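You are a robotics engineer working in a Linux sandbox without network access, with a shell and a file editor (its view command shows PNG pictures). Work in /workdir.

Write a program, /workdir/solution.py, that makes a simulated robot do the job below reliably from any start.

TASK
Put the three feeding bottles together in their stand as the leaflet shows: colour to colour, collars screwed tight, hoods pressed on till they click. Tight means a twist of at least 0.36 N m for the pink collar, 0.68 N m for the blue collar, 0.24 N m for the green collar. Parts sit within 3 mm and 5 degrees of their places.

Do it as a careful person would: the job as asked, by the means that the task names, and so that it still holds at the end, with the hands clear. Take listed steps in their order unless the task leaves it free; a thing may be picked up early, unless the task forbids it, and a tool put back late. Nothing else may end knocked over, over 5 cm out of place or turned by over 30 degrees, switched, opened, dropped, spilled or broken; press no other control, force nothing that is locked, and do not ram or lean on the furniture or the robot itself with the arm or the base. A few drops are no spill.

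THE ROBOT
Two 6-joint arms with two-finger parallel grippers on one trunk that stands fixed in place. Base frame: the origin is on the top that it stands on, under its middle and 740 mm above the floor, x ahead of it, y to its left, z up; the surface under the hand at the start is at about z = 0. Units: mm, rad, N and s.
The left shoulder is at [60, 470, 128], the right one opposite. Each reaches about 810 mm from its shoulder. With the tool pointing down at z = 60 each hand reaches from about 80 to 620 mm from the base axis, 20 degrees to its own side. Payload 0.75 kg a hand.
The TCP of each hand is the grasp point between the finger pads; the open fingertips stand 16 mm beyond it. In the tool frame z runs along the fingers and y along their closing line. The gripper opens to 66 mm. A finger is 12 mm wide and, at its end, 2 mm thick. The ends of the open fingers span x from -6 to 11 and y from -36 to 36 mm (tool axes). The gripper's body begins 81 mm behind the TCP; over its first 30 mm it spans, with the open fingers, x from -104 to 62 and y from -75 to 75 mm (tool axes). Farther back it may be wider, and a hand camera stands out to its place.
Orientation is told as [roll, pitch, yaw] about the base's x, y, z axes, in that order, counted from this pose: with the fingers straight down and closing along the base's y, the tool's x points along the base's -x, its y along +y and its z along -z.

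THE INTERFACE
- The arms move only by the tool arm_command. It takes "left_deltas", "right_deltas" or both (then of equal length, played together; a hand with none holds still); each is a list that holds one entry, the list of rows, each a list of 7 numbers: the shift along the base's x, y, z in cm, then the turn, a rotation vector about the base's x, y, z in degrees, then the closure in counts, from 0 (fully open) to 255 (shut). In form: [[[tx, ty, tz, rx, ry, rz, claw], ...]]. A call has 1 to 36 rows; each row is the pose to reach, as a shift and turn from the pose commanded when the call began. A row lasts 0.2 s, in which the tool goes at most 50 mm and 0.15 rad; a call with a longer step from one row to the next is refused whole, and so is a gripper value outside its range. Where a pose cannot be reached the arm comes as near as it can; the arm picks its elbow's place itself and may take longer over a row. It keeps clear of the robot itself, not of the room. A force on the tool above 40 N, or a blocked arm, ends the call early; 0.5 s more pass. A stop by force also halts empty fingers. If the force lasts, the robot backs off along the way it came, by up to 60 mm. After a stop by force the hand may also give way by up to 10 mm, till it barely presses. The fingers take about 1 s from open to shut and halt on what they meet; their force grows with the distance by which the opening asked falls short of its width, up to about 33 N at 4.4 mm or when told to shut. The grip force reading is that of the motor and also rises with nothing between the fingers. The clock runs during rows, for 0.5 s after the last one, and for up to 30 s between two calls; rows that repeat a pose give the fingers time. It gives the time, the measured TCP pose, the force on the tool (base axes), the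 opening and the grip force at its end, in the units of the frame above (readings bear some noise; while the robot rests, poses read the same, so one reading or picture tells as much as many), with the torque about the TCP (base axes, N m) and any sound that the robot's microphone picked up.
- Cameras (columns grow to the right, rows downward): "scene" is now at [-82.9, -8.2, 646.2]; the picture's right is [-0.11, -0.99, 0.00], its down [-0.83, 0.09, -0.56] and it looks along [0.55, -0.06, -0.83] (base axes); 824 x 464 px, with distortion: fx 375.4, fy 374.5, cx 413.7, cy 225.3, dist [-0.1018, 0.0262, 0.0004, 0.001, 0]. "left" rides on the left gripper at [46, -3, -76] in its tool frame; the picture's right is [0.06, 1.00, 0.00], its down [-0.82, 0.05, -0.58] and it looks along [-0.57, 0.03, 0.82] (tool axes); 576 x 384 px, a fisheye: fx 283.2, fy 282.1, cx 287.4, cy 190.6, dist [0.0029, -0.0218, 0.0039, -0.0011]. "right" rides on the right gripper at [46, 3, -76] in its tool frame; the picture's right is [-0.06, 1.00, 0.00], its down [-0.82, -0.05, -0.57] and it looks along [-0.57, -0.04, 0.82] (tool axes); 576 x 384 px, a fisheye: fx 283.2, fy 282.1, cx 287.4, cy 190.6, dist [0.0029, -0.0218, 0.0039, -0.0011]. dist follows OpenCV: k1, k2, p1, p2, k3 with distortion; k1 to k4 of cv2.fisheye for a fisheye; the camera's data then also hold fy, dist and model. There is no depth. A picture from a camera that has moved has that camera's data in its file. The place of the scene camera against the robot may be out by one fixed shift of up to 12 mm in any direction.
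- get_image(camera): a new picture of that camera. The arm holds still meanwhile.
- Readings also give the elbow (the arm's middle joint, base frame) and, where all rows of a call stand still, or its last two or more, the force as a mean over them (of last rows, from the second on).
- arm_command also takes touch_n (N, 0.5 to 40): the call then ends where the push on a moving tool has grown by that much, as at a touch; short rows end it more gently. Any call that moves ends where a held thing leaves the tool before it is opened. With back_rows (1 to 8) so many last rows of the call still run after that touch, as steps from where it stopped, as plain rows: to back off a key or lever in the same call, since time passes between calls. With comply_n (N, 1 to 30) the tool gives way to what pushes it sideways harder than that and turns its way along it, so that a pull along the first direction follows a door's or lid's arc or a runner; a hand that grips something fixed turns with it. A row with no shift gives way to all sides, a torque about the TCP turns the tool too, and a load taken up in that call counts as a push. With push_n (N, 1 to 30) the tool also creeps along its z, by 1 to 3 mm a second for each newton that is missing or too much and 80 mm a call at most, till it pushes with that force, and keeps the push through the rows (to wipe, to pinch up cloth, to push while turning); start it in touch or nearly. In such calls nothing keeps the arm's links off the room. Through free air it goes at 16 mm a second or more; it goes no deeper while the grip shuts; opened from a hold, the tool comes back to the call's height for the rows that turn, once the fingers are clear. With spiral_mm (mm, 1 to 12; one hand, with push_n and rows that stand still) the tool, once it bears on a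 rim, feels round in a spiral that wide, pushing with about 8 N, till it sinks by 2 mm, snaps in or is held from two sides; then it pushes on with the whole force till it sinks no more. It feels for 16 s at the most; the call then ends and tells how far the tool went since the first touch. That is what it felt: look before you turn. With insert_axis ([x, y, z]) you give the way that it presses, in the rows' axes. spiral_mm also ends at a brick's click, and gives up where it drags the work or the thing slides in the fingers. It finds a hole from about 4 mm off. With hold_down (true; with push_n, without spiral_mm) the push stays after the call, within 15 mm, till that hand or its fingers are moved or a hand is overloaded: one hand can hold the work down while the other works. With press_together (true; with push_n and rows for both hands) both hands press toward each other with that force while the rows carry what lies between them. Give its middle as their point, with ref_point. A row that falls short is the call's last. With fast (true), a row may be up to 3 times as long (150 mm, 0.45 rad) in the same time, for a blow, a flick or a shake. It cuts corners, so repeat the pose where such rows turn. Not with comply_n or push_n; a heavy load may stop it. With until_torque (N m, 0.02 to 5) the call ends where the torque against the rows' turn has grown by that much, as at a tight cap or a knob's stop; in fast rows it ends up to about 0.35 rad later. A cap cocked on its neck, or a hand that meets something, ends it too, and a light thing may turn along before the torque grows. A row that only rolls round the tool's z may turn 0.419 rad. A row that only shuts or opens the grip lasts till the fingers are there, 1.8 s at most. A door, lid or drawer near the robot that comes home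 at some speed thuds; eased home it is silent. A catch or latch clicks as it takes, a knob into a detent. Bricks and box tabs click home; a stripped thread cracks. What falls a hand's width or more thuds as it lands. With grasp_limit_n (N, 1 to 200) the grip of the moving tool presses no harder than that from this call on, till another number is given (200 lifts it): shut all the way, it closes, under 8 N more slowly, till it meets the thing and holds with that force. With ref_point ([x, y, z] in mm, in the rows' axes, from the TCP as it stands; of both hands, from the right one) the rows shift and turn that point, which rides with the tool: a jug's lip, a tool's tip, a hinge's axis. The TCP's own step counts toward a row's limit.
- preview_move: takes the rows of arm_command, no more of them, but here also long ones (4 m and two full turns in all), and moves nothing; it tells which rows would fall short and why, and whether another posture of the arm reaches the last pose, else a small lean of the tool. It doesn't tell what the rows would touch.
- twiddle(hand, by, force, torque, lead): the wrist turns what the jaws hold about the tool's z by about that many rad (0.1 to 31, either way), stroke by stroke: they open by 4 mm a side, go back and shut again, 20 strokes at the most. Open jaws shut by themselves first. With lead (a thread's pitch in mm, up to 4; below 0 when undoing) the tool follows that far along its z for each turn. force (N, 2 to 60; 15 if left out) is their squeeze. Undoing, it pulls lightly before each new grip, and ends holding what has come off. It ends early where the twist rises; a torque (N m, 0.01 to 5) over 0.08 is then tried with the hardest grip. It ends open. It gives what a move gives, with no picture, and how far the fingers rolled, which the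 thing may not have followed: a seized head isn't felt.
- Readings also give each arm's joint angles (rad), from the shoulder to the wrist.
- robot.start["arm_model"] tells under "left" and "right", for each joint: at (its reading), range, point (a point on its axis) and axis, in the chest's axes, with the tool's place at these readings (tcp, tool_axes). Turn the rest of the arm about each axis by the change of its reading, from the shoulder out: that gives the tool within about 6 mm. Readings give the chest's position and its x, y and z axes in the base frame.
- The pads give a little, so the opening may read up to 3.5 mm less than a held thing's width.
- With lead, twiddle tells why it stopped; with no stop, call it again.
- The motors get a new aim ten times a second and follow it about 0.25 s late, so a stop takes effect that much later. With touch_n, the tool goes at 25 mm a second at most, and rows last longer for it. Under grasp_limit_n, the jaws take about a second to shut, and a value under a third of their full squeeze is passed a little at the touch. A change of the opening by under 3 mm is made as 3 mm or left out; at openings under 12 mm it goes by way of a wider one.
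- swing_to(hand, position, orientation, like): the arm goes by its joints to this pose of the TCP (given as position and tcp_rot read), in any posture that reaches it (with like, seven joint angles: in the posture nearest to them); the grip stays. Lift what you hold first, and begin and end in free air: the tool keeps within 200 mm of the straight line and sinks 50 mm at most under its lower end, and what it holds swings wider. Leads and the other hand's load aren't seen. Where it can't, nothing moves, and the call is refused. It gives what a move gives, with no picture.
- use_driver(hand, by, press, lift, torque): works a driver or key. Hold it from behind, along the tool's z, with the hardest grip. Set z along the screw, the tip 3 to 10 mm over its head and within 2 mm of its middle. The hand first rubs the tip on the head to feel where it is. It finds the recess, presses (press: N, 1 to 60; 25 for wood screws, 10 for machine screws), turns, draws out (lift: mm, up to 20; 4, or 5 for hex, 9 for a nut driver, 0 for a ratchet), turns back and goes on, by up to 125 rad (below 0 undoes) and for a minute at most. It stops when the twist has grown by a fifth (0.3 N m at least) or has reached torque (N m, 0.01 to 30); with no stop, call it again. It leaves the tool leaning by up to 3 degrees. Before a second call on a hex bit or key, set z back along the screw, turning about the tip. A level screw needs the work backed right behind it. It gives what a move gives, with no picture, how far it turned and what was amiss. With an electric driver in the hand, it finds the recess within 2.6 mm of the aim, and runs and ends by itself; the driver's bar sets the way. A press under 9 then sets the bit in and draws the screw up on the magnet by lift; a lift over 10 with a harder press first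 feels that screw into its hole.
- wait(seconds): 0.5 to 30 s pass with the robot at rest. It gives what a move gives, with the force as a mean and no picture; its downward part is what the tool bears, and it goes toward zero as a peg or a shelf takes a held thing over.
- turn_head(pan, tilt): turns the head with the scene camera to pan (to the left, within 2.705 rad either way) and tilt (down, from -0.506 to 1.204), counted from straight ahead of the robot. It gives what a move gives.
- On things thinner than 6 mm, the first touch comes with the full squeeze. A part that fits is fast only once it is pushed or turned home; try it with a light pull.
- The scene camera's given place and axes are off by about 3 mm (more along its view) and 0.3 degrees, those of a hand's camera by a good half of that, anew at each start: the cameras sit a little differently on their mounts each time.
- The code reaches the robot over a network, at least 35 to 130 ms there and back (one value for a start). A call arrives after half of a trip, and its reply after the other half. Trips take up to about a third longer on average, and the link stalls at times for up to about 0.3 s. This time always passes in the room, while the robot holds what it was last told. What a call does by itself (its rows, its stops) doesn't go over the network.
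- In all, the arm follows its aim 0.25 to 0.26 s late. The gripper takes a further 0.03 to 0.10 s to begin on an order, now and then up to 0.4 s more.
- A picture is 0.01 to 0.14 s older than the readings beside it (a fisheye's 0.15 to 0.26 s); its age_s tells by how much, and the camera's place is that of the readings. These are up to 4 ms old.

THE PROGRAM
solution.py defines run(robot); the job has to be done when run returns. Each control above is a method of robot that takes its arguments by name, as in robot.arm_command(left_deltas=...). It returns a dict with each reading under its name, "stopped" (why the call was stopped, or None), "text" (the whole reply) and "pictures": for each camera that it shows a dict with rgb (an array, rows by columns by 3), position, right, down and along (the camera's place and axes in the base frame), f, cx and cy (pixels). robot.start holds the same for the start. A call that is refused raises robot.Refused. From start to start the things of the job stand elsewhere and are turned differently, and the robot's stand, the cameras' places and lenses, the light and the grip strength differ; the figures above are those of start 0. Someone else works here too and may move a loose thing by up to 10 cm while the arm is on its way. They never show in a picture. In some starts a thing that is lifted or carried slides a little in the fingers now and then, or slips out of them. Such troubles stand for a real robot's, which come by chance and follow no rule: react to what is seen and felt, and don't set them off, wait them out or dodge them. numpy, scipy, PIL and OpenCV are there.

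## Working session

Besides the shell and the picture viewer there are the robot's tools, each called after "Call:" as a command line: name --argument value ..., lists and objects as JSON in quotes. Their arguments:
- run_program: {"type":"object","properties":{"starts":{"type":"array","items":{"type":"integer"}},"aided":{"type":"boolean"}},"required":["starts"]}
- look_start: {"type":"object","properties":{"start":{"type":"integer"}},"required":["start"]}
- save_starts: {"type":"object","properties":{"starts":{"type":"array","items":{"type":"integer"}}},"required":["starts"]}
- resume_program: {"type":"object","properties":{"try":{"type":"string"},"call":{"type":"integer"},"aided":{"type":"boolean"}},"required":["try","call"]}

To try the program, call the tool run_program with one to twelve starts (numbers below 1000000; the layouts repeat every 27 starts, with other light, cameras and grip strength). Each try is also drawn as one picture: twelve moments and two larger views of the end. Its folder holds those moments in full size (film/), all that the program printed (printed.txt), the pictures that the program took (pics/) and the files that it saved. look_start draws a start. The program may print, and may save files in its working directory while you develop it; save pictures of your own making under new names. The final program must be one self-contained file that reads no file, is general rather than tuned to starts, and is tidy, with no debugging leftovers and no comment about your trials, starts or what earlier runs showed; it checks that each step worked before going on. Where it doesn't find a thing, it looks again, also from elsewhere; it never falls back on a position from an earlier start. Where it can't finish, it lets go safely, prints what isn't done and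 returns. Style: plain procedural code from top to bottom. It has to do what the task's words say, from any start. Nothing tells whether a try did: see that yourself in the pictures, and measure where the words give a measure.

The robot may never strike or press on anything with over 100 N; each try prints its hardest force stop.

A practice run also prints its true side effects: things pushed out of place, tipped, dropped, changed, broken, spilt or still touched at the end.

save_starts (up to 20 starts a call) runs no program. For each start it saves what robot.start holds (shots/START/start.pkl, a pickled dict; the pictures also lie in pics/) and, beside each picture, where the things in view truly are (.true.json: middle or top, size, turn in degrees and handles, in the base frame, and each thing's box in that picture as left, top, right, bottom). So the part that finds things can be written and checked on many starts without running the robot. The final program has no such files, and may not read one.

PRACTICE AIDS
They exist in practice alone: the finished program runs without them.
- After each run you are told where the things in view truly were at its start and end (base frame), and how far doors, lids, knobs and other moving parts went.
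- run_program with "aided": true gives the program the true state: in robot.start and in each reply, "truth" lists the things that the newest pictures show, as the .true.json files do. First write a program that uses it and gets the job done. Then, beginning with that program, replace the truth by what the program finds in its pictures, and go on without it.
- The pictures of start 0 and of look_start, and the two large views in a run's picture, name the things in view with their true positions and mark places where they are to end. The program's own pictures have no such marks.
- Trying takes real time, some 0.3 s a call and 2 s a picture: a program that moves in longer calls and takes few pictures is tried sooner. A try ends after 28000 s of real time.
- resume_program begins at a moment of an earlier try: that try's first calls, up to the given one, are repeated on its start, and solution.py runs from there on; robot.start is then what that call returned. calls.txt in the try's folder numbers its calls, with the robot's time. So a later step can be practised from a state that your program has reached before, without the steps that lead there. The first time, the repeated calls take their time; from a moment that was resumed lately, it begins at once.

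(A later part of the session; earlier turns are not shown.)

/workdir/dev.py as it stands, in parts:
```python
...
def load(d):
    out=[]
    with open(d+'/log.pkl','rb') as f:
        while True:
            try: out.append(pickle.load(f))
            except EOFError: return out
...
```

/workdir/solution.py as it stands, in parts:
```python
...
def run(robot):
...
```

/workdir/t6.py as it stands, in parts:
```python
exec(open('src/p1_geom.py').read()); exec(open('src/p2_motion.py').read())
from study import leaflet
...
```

```bash
cd /workdir; sed -i "s#open('src/#open('/workdir/src/#g" t6.py study.py; cat dev.py; cat vis.py; cat camlib.py; cat cal.py; cat show.py
```

```text
import numpy as np, pickle, atexit
from kin import *
np.set_printoptions(precision=3,suppress=True,linewidth=200)
class Rec:
    def __init__(s, robot):
        s.r=robot; s.start=robot.start; s.Refused=robot.Refused; s.n=0; s.f=open('log.pkl','wb'); s.last=robot.start; s.tag=''
        pickle.dump(('start',{},robot.start,''),s.f)
    def __getattr__(s,name):
        def f(**k):
            s.n+=1
            r=getattr(s.r,name)(**k)
            pickle.dump((name,k,r,s.tag),s.f); s.f.flush()
            if 'left_position' in r: s.last=r
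            return r
        return f
def load(d):
    out=[]
    with open(d+'/log.pkl','rb') as f:
        while True:
            try: out.append(pickle.load(f))
            except EOFError: return out
CMD={}; CLAW={'left':0,'right':0}
def init(robot):
    r=Rec(robot)
    for h in SIDE: CMD[h]=pose(r.start,h)
    return r
def rows_to(hand, path, claw):
    p0,R0=CMD[hand]
    return [[float(v) for v in list((p-p0)/10)+list(Rot.from_matrix(R@R0.T).as_rotvec(degrees=True))]+[claw] for p,R in path]
def send(r,hand,path,claw=None,**k):
    if claw is not None: CLAW[hand]=claw
    fine=[]; p0,R0=CMD[hand]
    for p,R in path:
        rv=Rot.from_matrix(R@R0.T).as_rotvec(); n=int(max(np.linalg.norm(p-p0)/45,np.linalg.norm(rv)/0.14))+1
        fine+=[(p0+(p-p0)*i/n,Rot.from_rotvec(rv*i/n).as_matrix()@R0) for i in range(1,n+1)]; p0,R0=p,R
    path=fine
    for i in range(0,len(path),36):
        part=path[i:i+36]
        rd=r.arm_command(**{hand+'_deltas':[rows_to(hand,part,CLAW[hand])]},**k)
        CMD[hand]=part[-1]
        extra=[l for l in rd['text'].split('\n') if not l.startswith(('left_','right_','chest','head','clock')) and 'joints allow' not in l]
        if extra or rd['stopped']: print('   !',r.n,rd['stopped'],extra)
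        if rd['stopped']:
            CMD[hand]=pose(rd,hand); break
    return rd
def line(r,hand,p,R=None,step=25,hold=0,**k):
    p0,R0=CMD[hand]; p=np.array(p,float)
    if R is None: R=R0
    rv=Rot.from_matrix(R@R0.T).as_rotvec()
    n=int(max(np.linalg.norm(p-p0)/step,np.linalg.norm(rv)/0.13))+1
    path=[(p0+(p-p0)*i/n,Rot.from_rotvec(rv*i/n).as_matrix()@R0) for i in range(1,n+1)]
    return send(r,hand,path+[path[-1]]*hold,**k)
def jmove(r,hand,p,R,hold=0,**k):
    q0=ik(hand,*CMD[hand]); q1=ik(hand,np.array(p,float),R)
    if q1 is None: print('unreachable',hand,p); return None
    n=2
    while True:
        path=[fk(hand,q0+(q1-q0)*i/n)[:2] for i in range(n+1)]
        if all(np.linalg.norm(a[0]-b[0])<35 and Rot.from_matrix(a[1]@b[1].T).magnitude()<0.14 for a,b in zip(path,path[1:])): break
        n+=1
    return send(r,hand,path[1:]+[path[-1]]*hold,**k)
def azim(hand,p):
    d=np.array(p)-shoulder(hand); return np.arctan2(d[1],d[0])
def mintilt(hand,p,spin=0):
    for t in np.radians(np.arange(0,95,2)):
        q=ik(hand,np.array(p,float),tool(azim(hand,p),t,spin))
        if q is not None and q[2]>0.45 and q[4]<2.0: return t
def report(r,hand,tag=''):
    p,R=pose(r.last,hand)
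    print(r.n,tag,hand,'p',p,'err',p-CMD[hand][0],'roterr',Rot.from_matrix(R@CMD[hand][1].T).as_rotvec(degrees=True).round(1),'F',r.last[hand+'_force'],'T',r.last[hand+'_ft_torque'],'w',r.last[hand+'_width'],r.last[hand+'_grip_force'])
def snap(r,cam,tag=''):
    r.tag=tag; x=r.get_image(camera=cam); r.tag=''; return x
import numpy as np, cv2
from scipy.spatial.transform import Rotation as Rot
from camlib import *
PROFILE = {
 'collar': [(22,0),(27.3,0),(27.5,16),(24,16),(23.7,22.7),(15.7,23),(15.7,17),(22,17)],
 'hood': [(0,0),(26.8,0),(27,27.5),(20.2,46),(12.5,48.5),(0,48.5)],
 'teat': [(0,0),(14,0),(17,4),(17,6),(20,6),(20.2,9),(14.6,9),(14.6,21.3),(12.2,27),(7.9,31),(5.2,33.3),(5.6,40),(4.7,44),(2.4,46),(0,46)],
 'ring': [(28,10),(32,10),(32.1,32),(28,32)],
 'band': [(27.1,77),(27.1,94)],
}
def unit(v): return v/np.linalg.norm(v,axis=-1,keepdims=True)
def frame(axis):
    x=unit(np.cross([0,1.,0] if abs(axis[1])<0.9 else [1.,0,0],axis))
    return np.array([x,np.cross(axis,x),axis]).T
SOLID={}
def inside(kind,P):
    if kind not in SOLID:
        g=np.zeros((600,160),np.uint8)
        pr=PROFILE[kind] if kind!='band' else [(0,PROFILE[kind][0][1])]+PROFILE[kind]+[(0,PROFILE[kind][1][1])]
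        cv2.fillPoly(g,[np.round((np.array(pr)+[0,2])*4).astype(np.int32)],1)
        SOLID[kind]=cv2.erode(g,np.ones((3,3),np.uint8)).astype(bool)
    r=np.minimum(np.hypot(P[...,0],P[...,1])*4+.5,159).astype(int)
    z=np.clip((P[...,2]+2)*4+.5,0,599).astype(int)
    return SOLID[kind][z,r]
def outline(kind,eye,step=2.5,prof=None):
    """Points, tangents and outward directions of the part's outline, in its own frame."""
    V=np.array(prof if prof is not None else PROFILE[kind],float); closed=kind!='band'
    D=np.roll(V,-1,0)-V
    N=unit(np.stack([D[:,1],-D[:,0]],1))
    rho,phi=np.hypot(eye[0],eye[1]),np.arctan2(eye[1],eye[0])
    pts,tan,out=[],[],[]
    for i,(r,z) in enumerate(V):
        if r>0:
            a=phi+np.linspace(0,2*np.pi,max(8,int(2*np.pi*r/step)),endpoint=False)
            u=np.stack([np.cos(a),np.sin(a),0*a],1)
            face=lambda n:n[0]*(u@eye-r)+n[1]*(eye[2]-z)>0
            if closed:
                keep=(face(N[i-1])!=face(N[i]))&(D[i-1,0]*D[i,1]-D[i-1,1]*D[i,0]>0); n=N[i-1]+N[i]
            else:
                keep=(u@eye-r)>0.12*rho; n=np.array([0,2*i-1.])
            u=u[keep]
            pts.append(u*r+[0,0,z]); tan.append(np.stack([-u[:,1],u[:,0],u[:,2]],1)); out.append(u*n[0]+[0,0,n[1]])
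        if (closed or i==0) and N[i,0]>0.05:
            c=(r*N[i,0]-N[i,1]*(eye[2]-z))/(N[i,0]*rho+1e-9)
            if abs(c)<1:
                m=max(1,int(np.linalg.norm(D[i])/step)); t=(np.arange(m)+.5)/m
                for a in (phi+np.arccos(c),phi-np.arccos(c)):
                    u=np.array([np.cos(a),np.sin(a),0]); d=u*D[i,0]+[0,0,D[i,1]]
                    pts.append(u*r+[0,0,z]+t[:,None]*d); tan.append(np.tile(unit(d),(m,1))); out.append(np.tile(u*N[i,0]+[0,0,N[i,1]],(m,1)))
    pts,tan,out=map(np.concatenate,(pts,tan,out))
    if closed:
        s=np.arange(1.0,70,1.5); s=np.concatenate([s,-s])
        keep=~inside(kind,(pts+0.3*unit(out))[:,None]+unit(eye-pts)[:,None]*s[:,None]).any(1)
        pts,tan,out=pts[keep],tan[keep],out[keep]
    return pts,tan,out
def colour_maps(rgb):
    I=cv2.GaussianBlur(rgb.astype(np.float32),(0,0),0.7)
    R,G,B=I[...,0],I[...,1],I[...,2]
    top=I.max(2)+25
    ramp=lambda x,a,b:np.clip((x-a)/(b-a),0,1)
    return dict(rgb=I,
      pink=ramp((R-G)/top,0.08,0.22)*ramp((B-G)/top,-0.04,0.03),
      green=ramp((G-np.maximum(R,B))/top,0.04,0.2),
      blue=ramp((B-R)/top,0.2,0.42)*ramp((B-G)/top,0.02,0.08),
      latex=ramp((G-B)/top,0.06,0.17)*ramp((R-G)/top,-0.03,0.02)*ramp((R-G)/top,0.3,0.2))
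def sample(im,uv):
    uv=np.asarray(uv,np.float32); flat=uv.reshape(-1,uv.shape[-2],2)
    return cv2.remap(im,flat[...,0],flat[...,1],cv2.INTER_LINEAR,borderMode=cv2.BORDER_REPLICATE).reshape(uv.shape[:-1]+im.shape[2:])
def seen_outline(cam,th,others=(),prof=None):
    F=frame(th['axis']); eye=(cam['p']-th['pos'])@F
    step=np.clip(2.0*np.linalg.norm(eye)/cam['f'][0],1.5,4)
    pts,tan,out=outline(th['kind'],eye,step,prof)
    P=pts@F.T+th['pos']
    u=project(cam,P); t=unit(project(cam,P+0.1*tan@F.T)-u+1e-9)
    n=np.stack([t[:,1],-t[:,0]],1)
    n*=np.sign(np.sum(n*(project(cam,P+0.1*out@F.T)-u),1))[:,None]
    h,w=cam['free'].shape
    keep=(u[:,0]>2)&(u[:,0]<w-3)&(u[:,1]>2)&(u[:,1]<h-3)
    keep[keep]=cam['free'][np.round(u[keep,1]).astype(int),np.round(u[keep,0]).astype(int)]
    d=unit(cam['p']-P)
    for o in others:
        if o is th or not keep.any(): continue
        G=frame(o['axis']); mid=o['pos']+o['axis']*np.mean(np.array(PROFILE[o['kind']])[:,1])
        s=np.sum((mid-P)*d,1); near=np.linalg.norm(P+s[:,None]*d-mid,axis=1)<45
        if not near.any(): continue
        s=s[:,None]+np.arange(-42,42,2.0)
        hit=inside(o['kind'],(P[:,None]+s[...,None]*d[:,None]-o['pos'])@G)
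        keep&=~(hit&((s>1)|(o['colour']==th['colour']))).any(1)
    return pts[keep],u[keep],n[keep]
def find_edges(cam,colour,u,n,reach):
    t=np.arange(-reach-2.5,reach+2.6,0.5)
    uv=u[:,None]+t[:,None]*n[:,None]
    I=sample(cam['maps']['rgb'],uv); m=sample(cam['maps'][colour],uv)
    g=np.linalg.norm(I[:,2:]-I[:,:-2],axis=2)[:,3:-3]
    drop=np.clip(m[:,:-8]-m[:,8:],0,1); t=t[4:-4]
    peak=(g[:,1:-1]>=g[:,:-2])&(g[:,1:-1]>g[:,2:])
    score=peak*(drop*np.minimum(g,30)**0.5*np.exp(-0.5*(t/reach)**2))[:,1:-1]
    j=score.argmax(1)+1; i=np.arange(len(u))
    a,b,c=g[i,j-1],g[i,j],g[i,j+1]
    off=t[j]+0.25*(a-c)/np.minimum(a-2*b+c,-1e-6)
    w=drop[i,j]*np.minimum(b/12,1)*(score.max(1)>0)
    return np.where(w>0.15,off,0),np.where(w>0.15,np.minimum(w*1.5,1),0)
def best_shift(cam,colour,u,n,reach):
    m=cv2.GaussianBlur(cam['maps'][colour],(0,0),1.2)
    a=np.arange(-reach,reach+1,2.0); S=np.stack(np.meshgrid(a,a),-1).reshape(-1,1,2)
    sc=(sample(m,u-2*n+S)-sample(m,u+2*n+S)).mean(1)
    j=(sc*np.exp(-0.3*(S[:,0]**2).sum(1)/reach**2)).argmax()
    return S[j,0],sc[j]
def draw(cam,things,im,scale=1,col=(255,255,0)):
    for th in things:
        _,u,n=seen_outline(cam,th,things)
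        for x in u: cv2.circle(im,tuple(np.round(((x+.5)*scale-.5)*16).astype(int)),8,col,-1,cv2.LINE_AA,4)
    return im
import numpy as np, cv2
def cam_of(p):
    R=np.array([p['right'],p['down'],p['along']],float).T
    u,_,vt=np.linalg.svd(R)
    return dict(p=np.array(p['position'],float),R=u@vt,f=np.array([p['f'],p['fy']]),c=np.array([p['cx'],p['cy']]),k=np.array(p['dist'],float),fish=p['model']=='fisheye')
def project(cam,P):
    X=(np.asarray(P,float)-cam['p'])@cam['R']
    k=cam['k']
    if cam['fish']:
        r=np.hypot(X[...,0],X[...,1])+1e-9
        t=np.arctan2(r,X[...,2]); t2=np.minimum(t,1.5)**2
        xy=X[...,:2]*(t*(1+t2*(k[0]+t2*(k[1]+t2*(k[2]+t2*k[3]))))/r)[...,None]
    else:
        z=np.maximum(X[...,2],1e-3); x=X[...,0]/z; y=X[...,1]/z; r2=x*x+y*y
        g=1+r2*(k[0]+r2*(k[1]+r2*k[4]))
        xy=np.stack([x*g+2*k[2]*x*y+k[3]*(r2+2*x*x),y*g+k[2]*(r2+2*y*y)+2*k[3]*x*y],-1)
    return xy*cam['f']+cam['c']
def rays(cam,uv):
    xy=(np.asarray(uv,float)-cam['c'])/cam['f']; k=cam['k']
    if cam['fish']:
        r=np.linalg.norm(xy,axis=-1)+1e-12; t=r.copy()
        for _ in range(8):
            t2=t*t; t=np.minimum(r/(1+t2*(k[0]+t2*(k[1]+t2*(k[2]+t2*k[3])))),1.6)
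        d=np.concatenate([xy*(np.sin(t)/r)[...,None],np.cos(t)[...,None]],-1)
    else:
        x,y=xy[...,0],xy[...,1]
        for _ in range(10):
            r2=x*x+y*y; g=1+r2*(k[0]+r2*(k[1]+r2*k[4]))
            x,y=(xy[...,0]-2*k[2]*x*y-k[3]*(r2+2*x*x))/g,(xy[...,1]-k[2]*(r2+2*y*y)-2*k[3]*x*y)/g
        d=np.stack([x,y,np.ones_like(x)],-1); d/=np.linalg.norm(d,axis=-1,keepdims=True)
    return d@cam['R'].T
import json
from show import *
from vis import *
from kin import *
from scipy.optimize import least_squares
np.set_printoptions(precision=2,suppress=True,linewidth=200)
SP=85
Z=np.array([0,0,1.])
def truth_things(T,flat_only=True):
    out=[]
    for t in T:
        n=t['name']
        if 'size' not in t: continue
        c=np.array(t['centre'],float)
        if t.get('tilt') and flat_only: continue
        z0=t['foot_top_z'][0]; base=np.array([c[0],c[1],z0])
        if n=='bottle stand':
            d=np.array([np.cos(np.radians(t['yaw'])),np.sin(np.radians(t['yaw'])),0])
            for k,col in ((-1,'pink'),(0,'blue'),(1,'green')): out.append(dict(kind='ring',colour=col,pos=base+SP*k*d,axis=Z))
        elif n=='latex teat': out.append(dict(kind='teat',colour='latex',pos=base,axis=Z))
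        elif n.endswith('feeding bottle'): out.append(dict(kind='band',colour=n.split()[0],pos=base,axis=Z))
        elif n.split()[1] in('collar','hood'): out.append(dict(kind=n.split()[1],colour=n.split()[0],pos=base,axis=Z))
    return out
def start_truth(s):
    seen={}
    for c in ['scene','left','right']:
        for t in json.load(open(f'shots/{s}/pics/000_{c}.true.json'))['things']: seen.setdefault((t['name'],tuple(t.get('centre',[0]))),t)
    return list(seen.values())
FM=np.ones((384,576),np.uint8)
cv2.fillPoly(FM,[np.array([(0,150),(200,112),(208,150),(135,384),(0,384)]),np.array([(576,160),(380,114),(372,150),(430,384),(576,384)])],0)
yy,xx=np.mgrid[:384,:576]; FM[np.hypot(xx-287,yy-190)>285]=0
def view(p):
    cam=cam_of(p); cam['maps']=colour_maps(p['rgb']); cam['free']=FM.astype(bool) if cam['fish'] else np.ones(p['rgb'].shape[:2],bool); cam['rgb']=p['rgb']
    return cam
def moved(cam,x):
    c=dict(cam); c['p']=cam['p']+x[:3]; c['R']=Rot.from_rotvec(x[3:6]/200).as_matrix()@cam['R']; return c
def pnp(cam0,things,reach=36,x=None):
    if x is None:
        obs=[]
        for th in things:
            pts,u,n=seen_outline(cam0,th,things)
            if len(u)<15: continue
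            s,sc=best_shift(cam0,th['colour'],u,n,reach)
            P=pts.mean(0)@frame(th['axis']).T+th['pos']
            if sc>0.35: obs.append((P,project(cam0,P)+s))
        if len(obs)<1: return None
        P=np.array([o[0] for o in obs]); U=np.array([o[1] for o in obs])
        x=np.zeros(6)
        for fs in (8,3): x=least_squares(lambda x:np.concatenate([((project(moved(cam0,x),P)-U)).ravel(),x/10]),x,loss='cauchy',f_scale=fs).x
    for reach in (7,5,3,2,2):
        cam=moved(cam0,x); P=[];U=[];N=[];W=[];cnt=0
        for th in things:
            pts,u,n=seen_outline(cam,th,things)
            if len(u)<10: continue
            off,w=find_edges(cam,th['colour'],u,n,reach); cnt+=w.sum()>10
            P.append(pts@frame(th['axis']).T+th['pos']); U.append(u+off[:,None]*n); N.append(n); W.append(w)
        if not P: return None
        P,U,N,W=map(np.concatenate,(P,U,N,W))
        f=lambda x:np.concatenate([W*np.sum((project(moved(cam0,x),P)-U)*N,1),x/30])
        r=least_squares(f,x,loss='cauchy',f_scale=reach/4); x=r.x
    return x,cnt,np.sqrt(np.median(r.fun[:-6][W>0.5]**2)),np.linalg.inv(r.jac.T@r.jac)
import sys,cv2,numpy as np
from dev import load
def sheet(ims,cols,name='v/a.png',scale=1.0):
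    h=max(i.shape[0] for i in ims); w=max(i.shape[1] for i in ims)
    ims=[np.pad(i,((0,h-i.shape[0]),(0,w-i.shape[1]),(0,0))) for i in ims]
    while len(ims)%cols: ims.append(ims[0]*0)
    im=np.vstack([np.hstack(ims[i:i+cols]) for i in range(0,len(ims),cols)])
    if scale!=1: im=cv2.resize(im,None,fx=scale,fy=scale,interpolation=cv2.INTER_AREA if scale<1 else cv2.INTER_CUBIC)
    cv2.imwrite(name,im[:,:,::-1])
def pics(d,tag=None,cam=None):
    out=[]
    for i,(n,k,r,t) in enumerate(load(d)):
        if n=='get_image' and (tag is None or t.startswith(tag)) and (cam is None or k['camera']==cam):
            out.append((i,k['camera'],r['pictures'][k['camera']],r,t))
    return out
def label(im,s):
    im=np.ascontiguousarray(im).copy(); cv2.putText(im,s,(4,16),0,0.5,(255,255,0),1,cv2.LINE_AA); return im
```

```bash
cd /workdir; cat > smoke.py <<'EOF'
import sys,os,pickle,numpy as np,importlib.util
from scipy.spatial.transform import Rotation
G={}; exec(open('/workdir/src/p1_geom.py').read(),G)
class Fake:
    class Refused(Exception): pass
    def __init__(s):
        s.start=pickle.load(open('/workdir/shots/12/start.pkl','rb')); s.t=0
        s.P={h:(np.array(s.start[h+'_position'],float),G['FINGERS_DOWN']) for h in G['HANDS']}
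    def rd(s):
        r=dict(s.start); r['stopped']=None; r['heard']=None; r['clock']=s.t; r['truth']=[]
        for h,(p,R) in s.P.items():
            q=G['inverse'](G['AS_READ'][h],p,R); r[h+'_position']=list(p); r[h+'_tcp_rot']=list(Rotation.from_matrix(R@G['FINGERS_DOWN']).as_euler('xyz')); r[h+'_joint angles']=list(np.insert(q,2,0))
        return r
    def swing_to(s,hand,position,orientation): s.P[hand]=(np.array(position),G['FINGERS_DOWN']); return s.rd()
    def turn_head(s,**k): return s.rd()
    def get_image(s,camera): return s.rd()
    def arm_command(s,**k):
        for h in G['HANDS']:
            if h+'_deltas' in k:
                a=np.array(k[h+'_deltas'][0]); assert len(a)<=36; p,R=s.P[h]; s.P[h]=(p+10*a[-1,:3],Rotation.from_rotvec(a[-1,3:6],degrees=True).as_matrix()@R)
        s.t+=0.2*len(a)+0.6; return s.rd()
os.makedirs('/tmp/x_start12',exist_ok=True); os.chdir('/tmp/x_start12')
sp=importlib.util.spec_from_file_location('sol','/workdir/solution.py'); m=importlib.util.module_from_spec(sp); sp.loader.exec_module(m)
f=Fake(); m.run(f); sys.stdout=sys.__stdout__; print(open('out.txt').read()[-1500:],f.t)
EOF
cd /tmp && python3 /workdir/smoke.py
```

```text
0 None [array([-0.3,  1. ,  4. ]), array([ 1.3, -1. ,  3.8])]
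1 None [array([ 2.7, -3.6,  6.1]), array([4.3, 2.1, 6.7])]
2 None [array([3. , 0. , 4.3]), array([3.7, 2.5, 8.4])]
3 None [array([ 1. , -2.4,  7.8]), array([0.7, 1.9, 8.6])]
4 None [array([2.7, 1.7, 8.2]), array([1. , 3.4, 6.2])]
5 None [array([2.1, 0.8, 8.3]), array([ 2.1, -0.8,  8.3])]
6 None [array([ 0.7, -1.9,  8.6]), array([-1.6,  0.6, 14.7])]
7 None [array([2.9, 0.3, 8. ]), array([-1.8,  2.2, 13.2])]
8 None [array([-0.8,  0.8,  7.6]), array([ 2. , -0.5,  9.9])]
glide [ -1.    2.  -21.6] [array([  0.1,   0.3, -13.7]), array([ 0.2,  0.2, -5.9]), array([ 0.1,  0.1, -0.1])] then [ 1.3 -3.9 10.7]
glide [-2.5 -0.5 -4.8] [array([ 0. ,  0. , -0.1]), array([ 0. ,  0. , -0.1]), array([ 0. ,  0. , -0.1])] then [ 1.9 -1.8 -0.1]
[ 4.481 -3.671 -0.193]
pre 66.1 [-0.1, 0.1, -0.3] [0.0, -0.03, 0.0] []
grip 66.1 [-0.1, 0.1, -0.3] [0.0, -0.03, 0.0] []
lift 66.1 [-0.1, 0.1, -0.3] [0.0, -0.03, 0.0] []
turned 66.1 [-0.1, 0.1, -0.3] [0.0, -0.03, 0.0] []
down 66.1 [-0.1, 0.1, -0.3] [0.0, -0.03, 0.0] []
left 66.1 [-0.1, 0.1, -0.3] [0.0, -0.03, 0.0] []
 63.99999999999999
```

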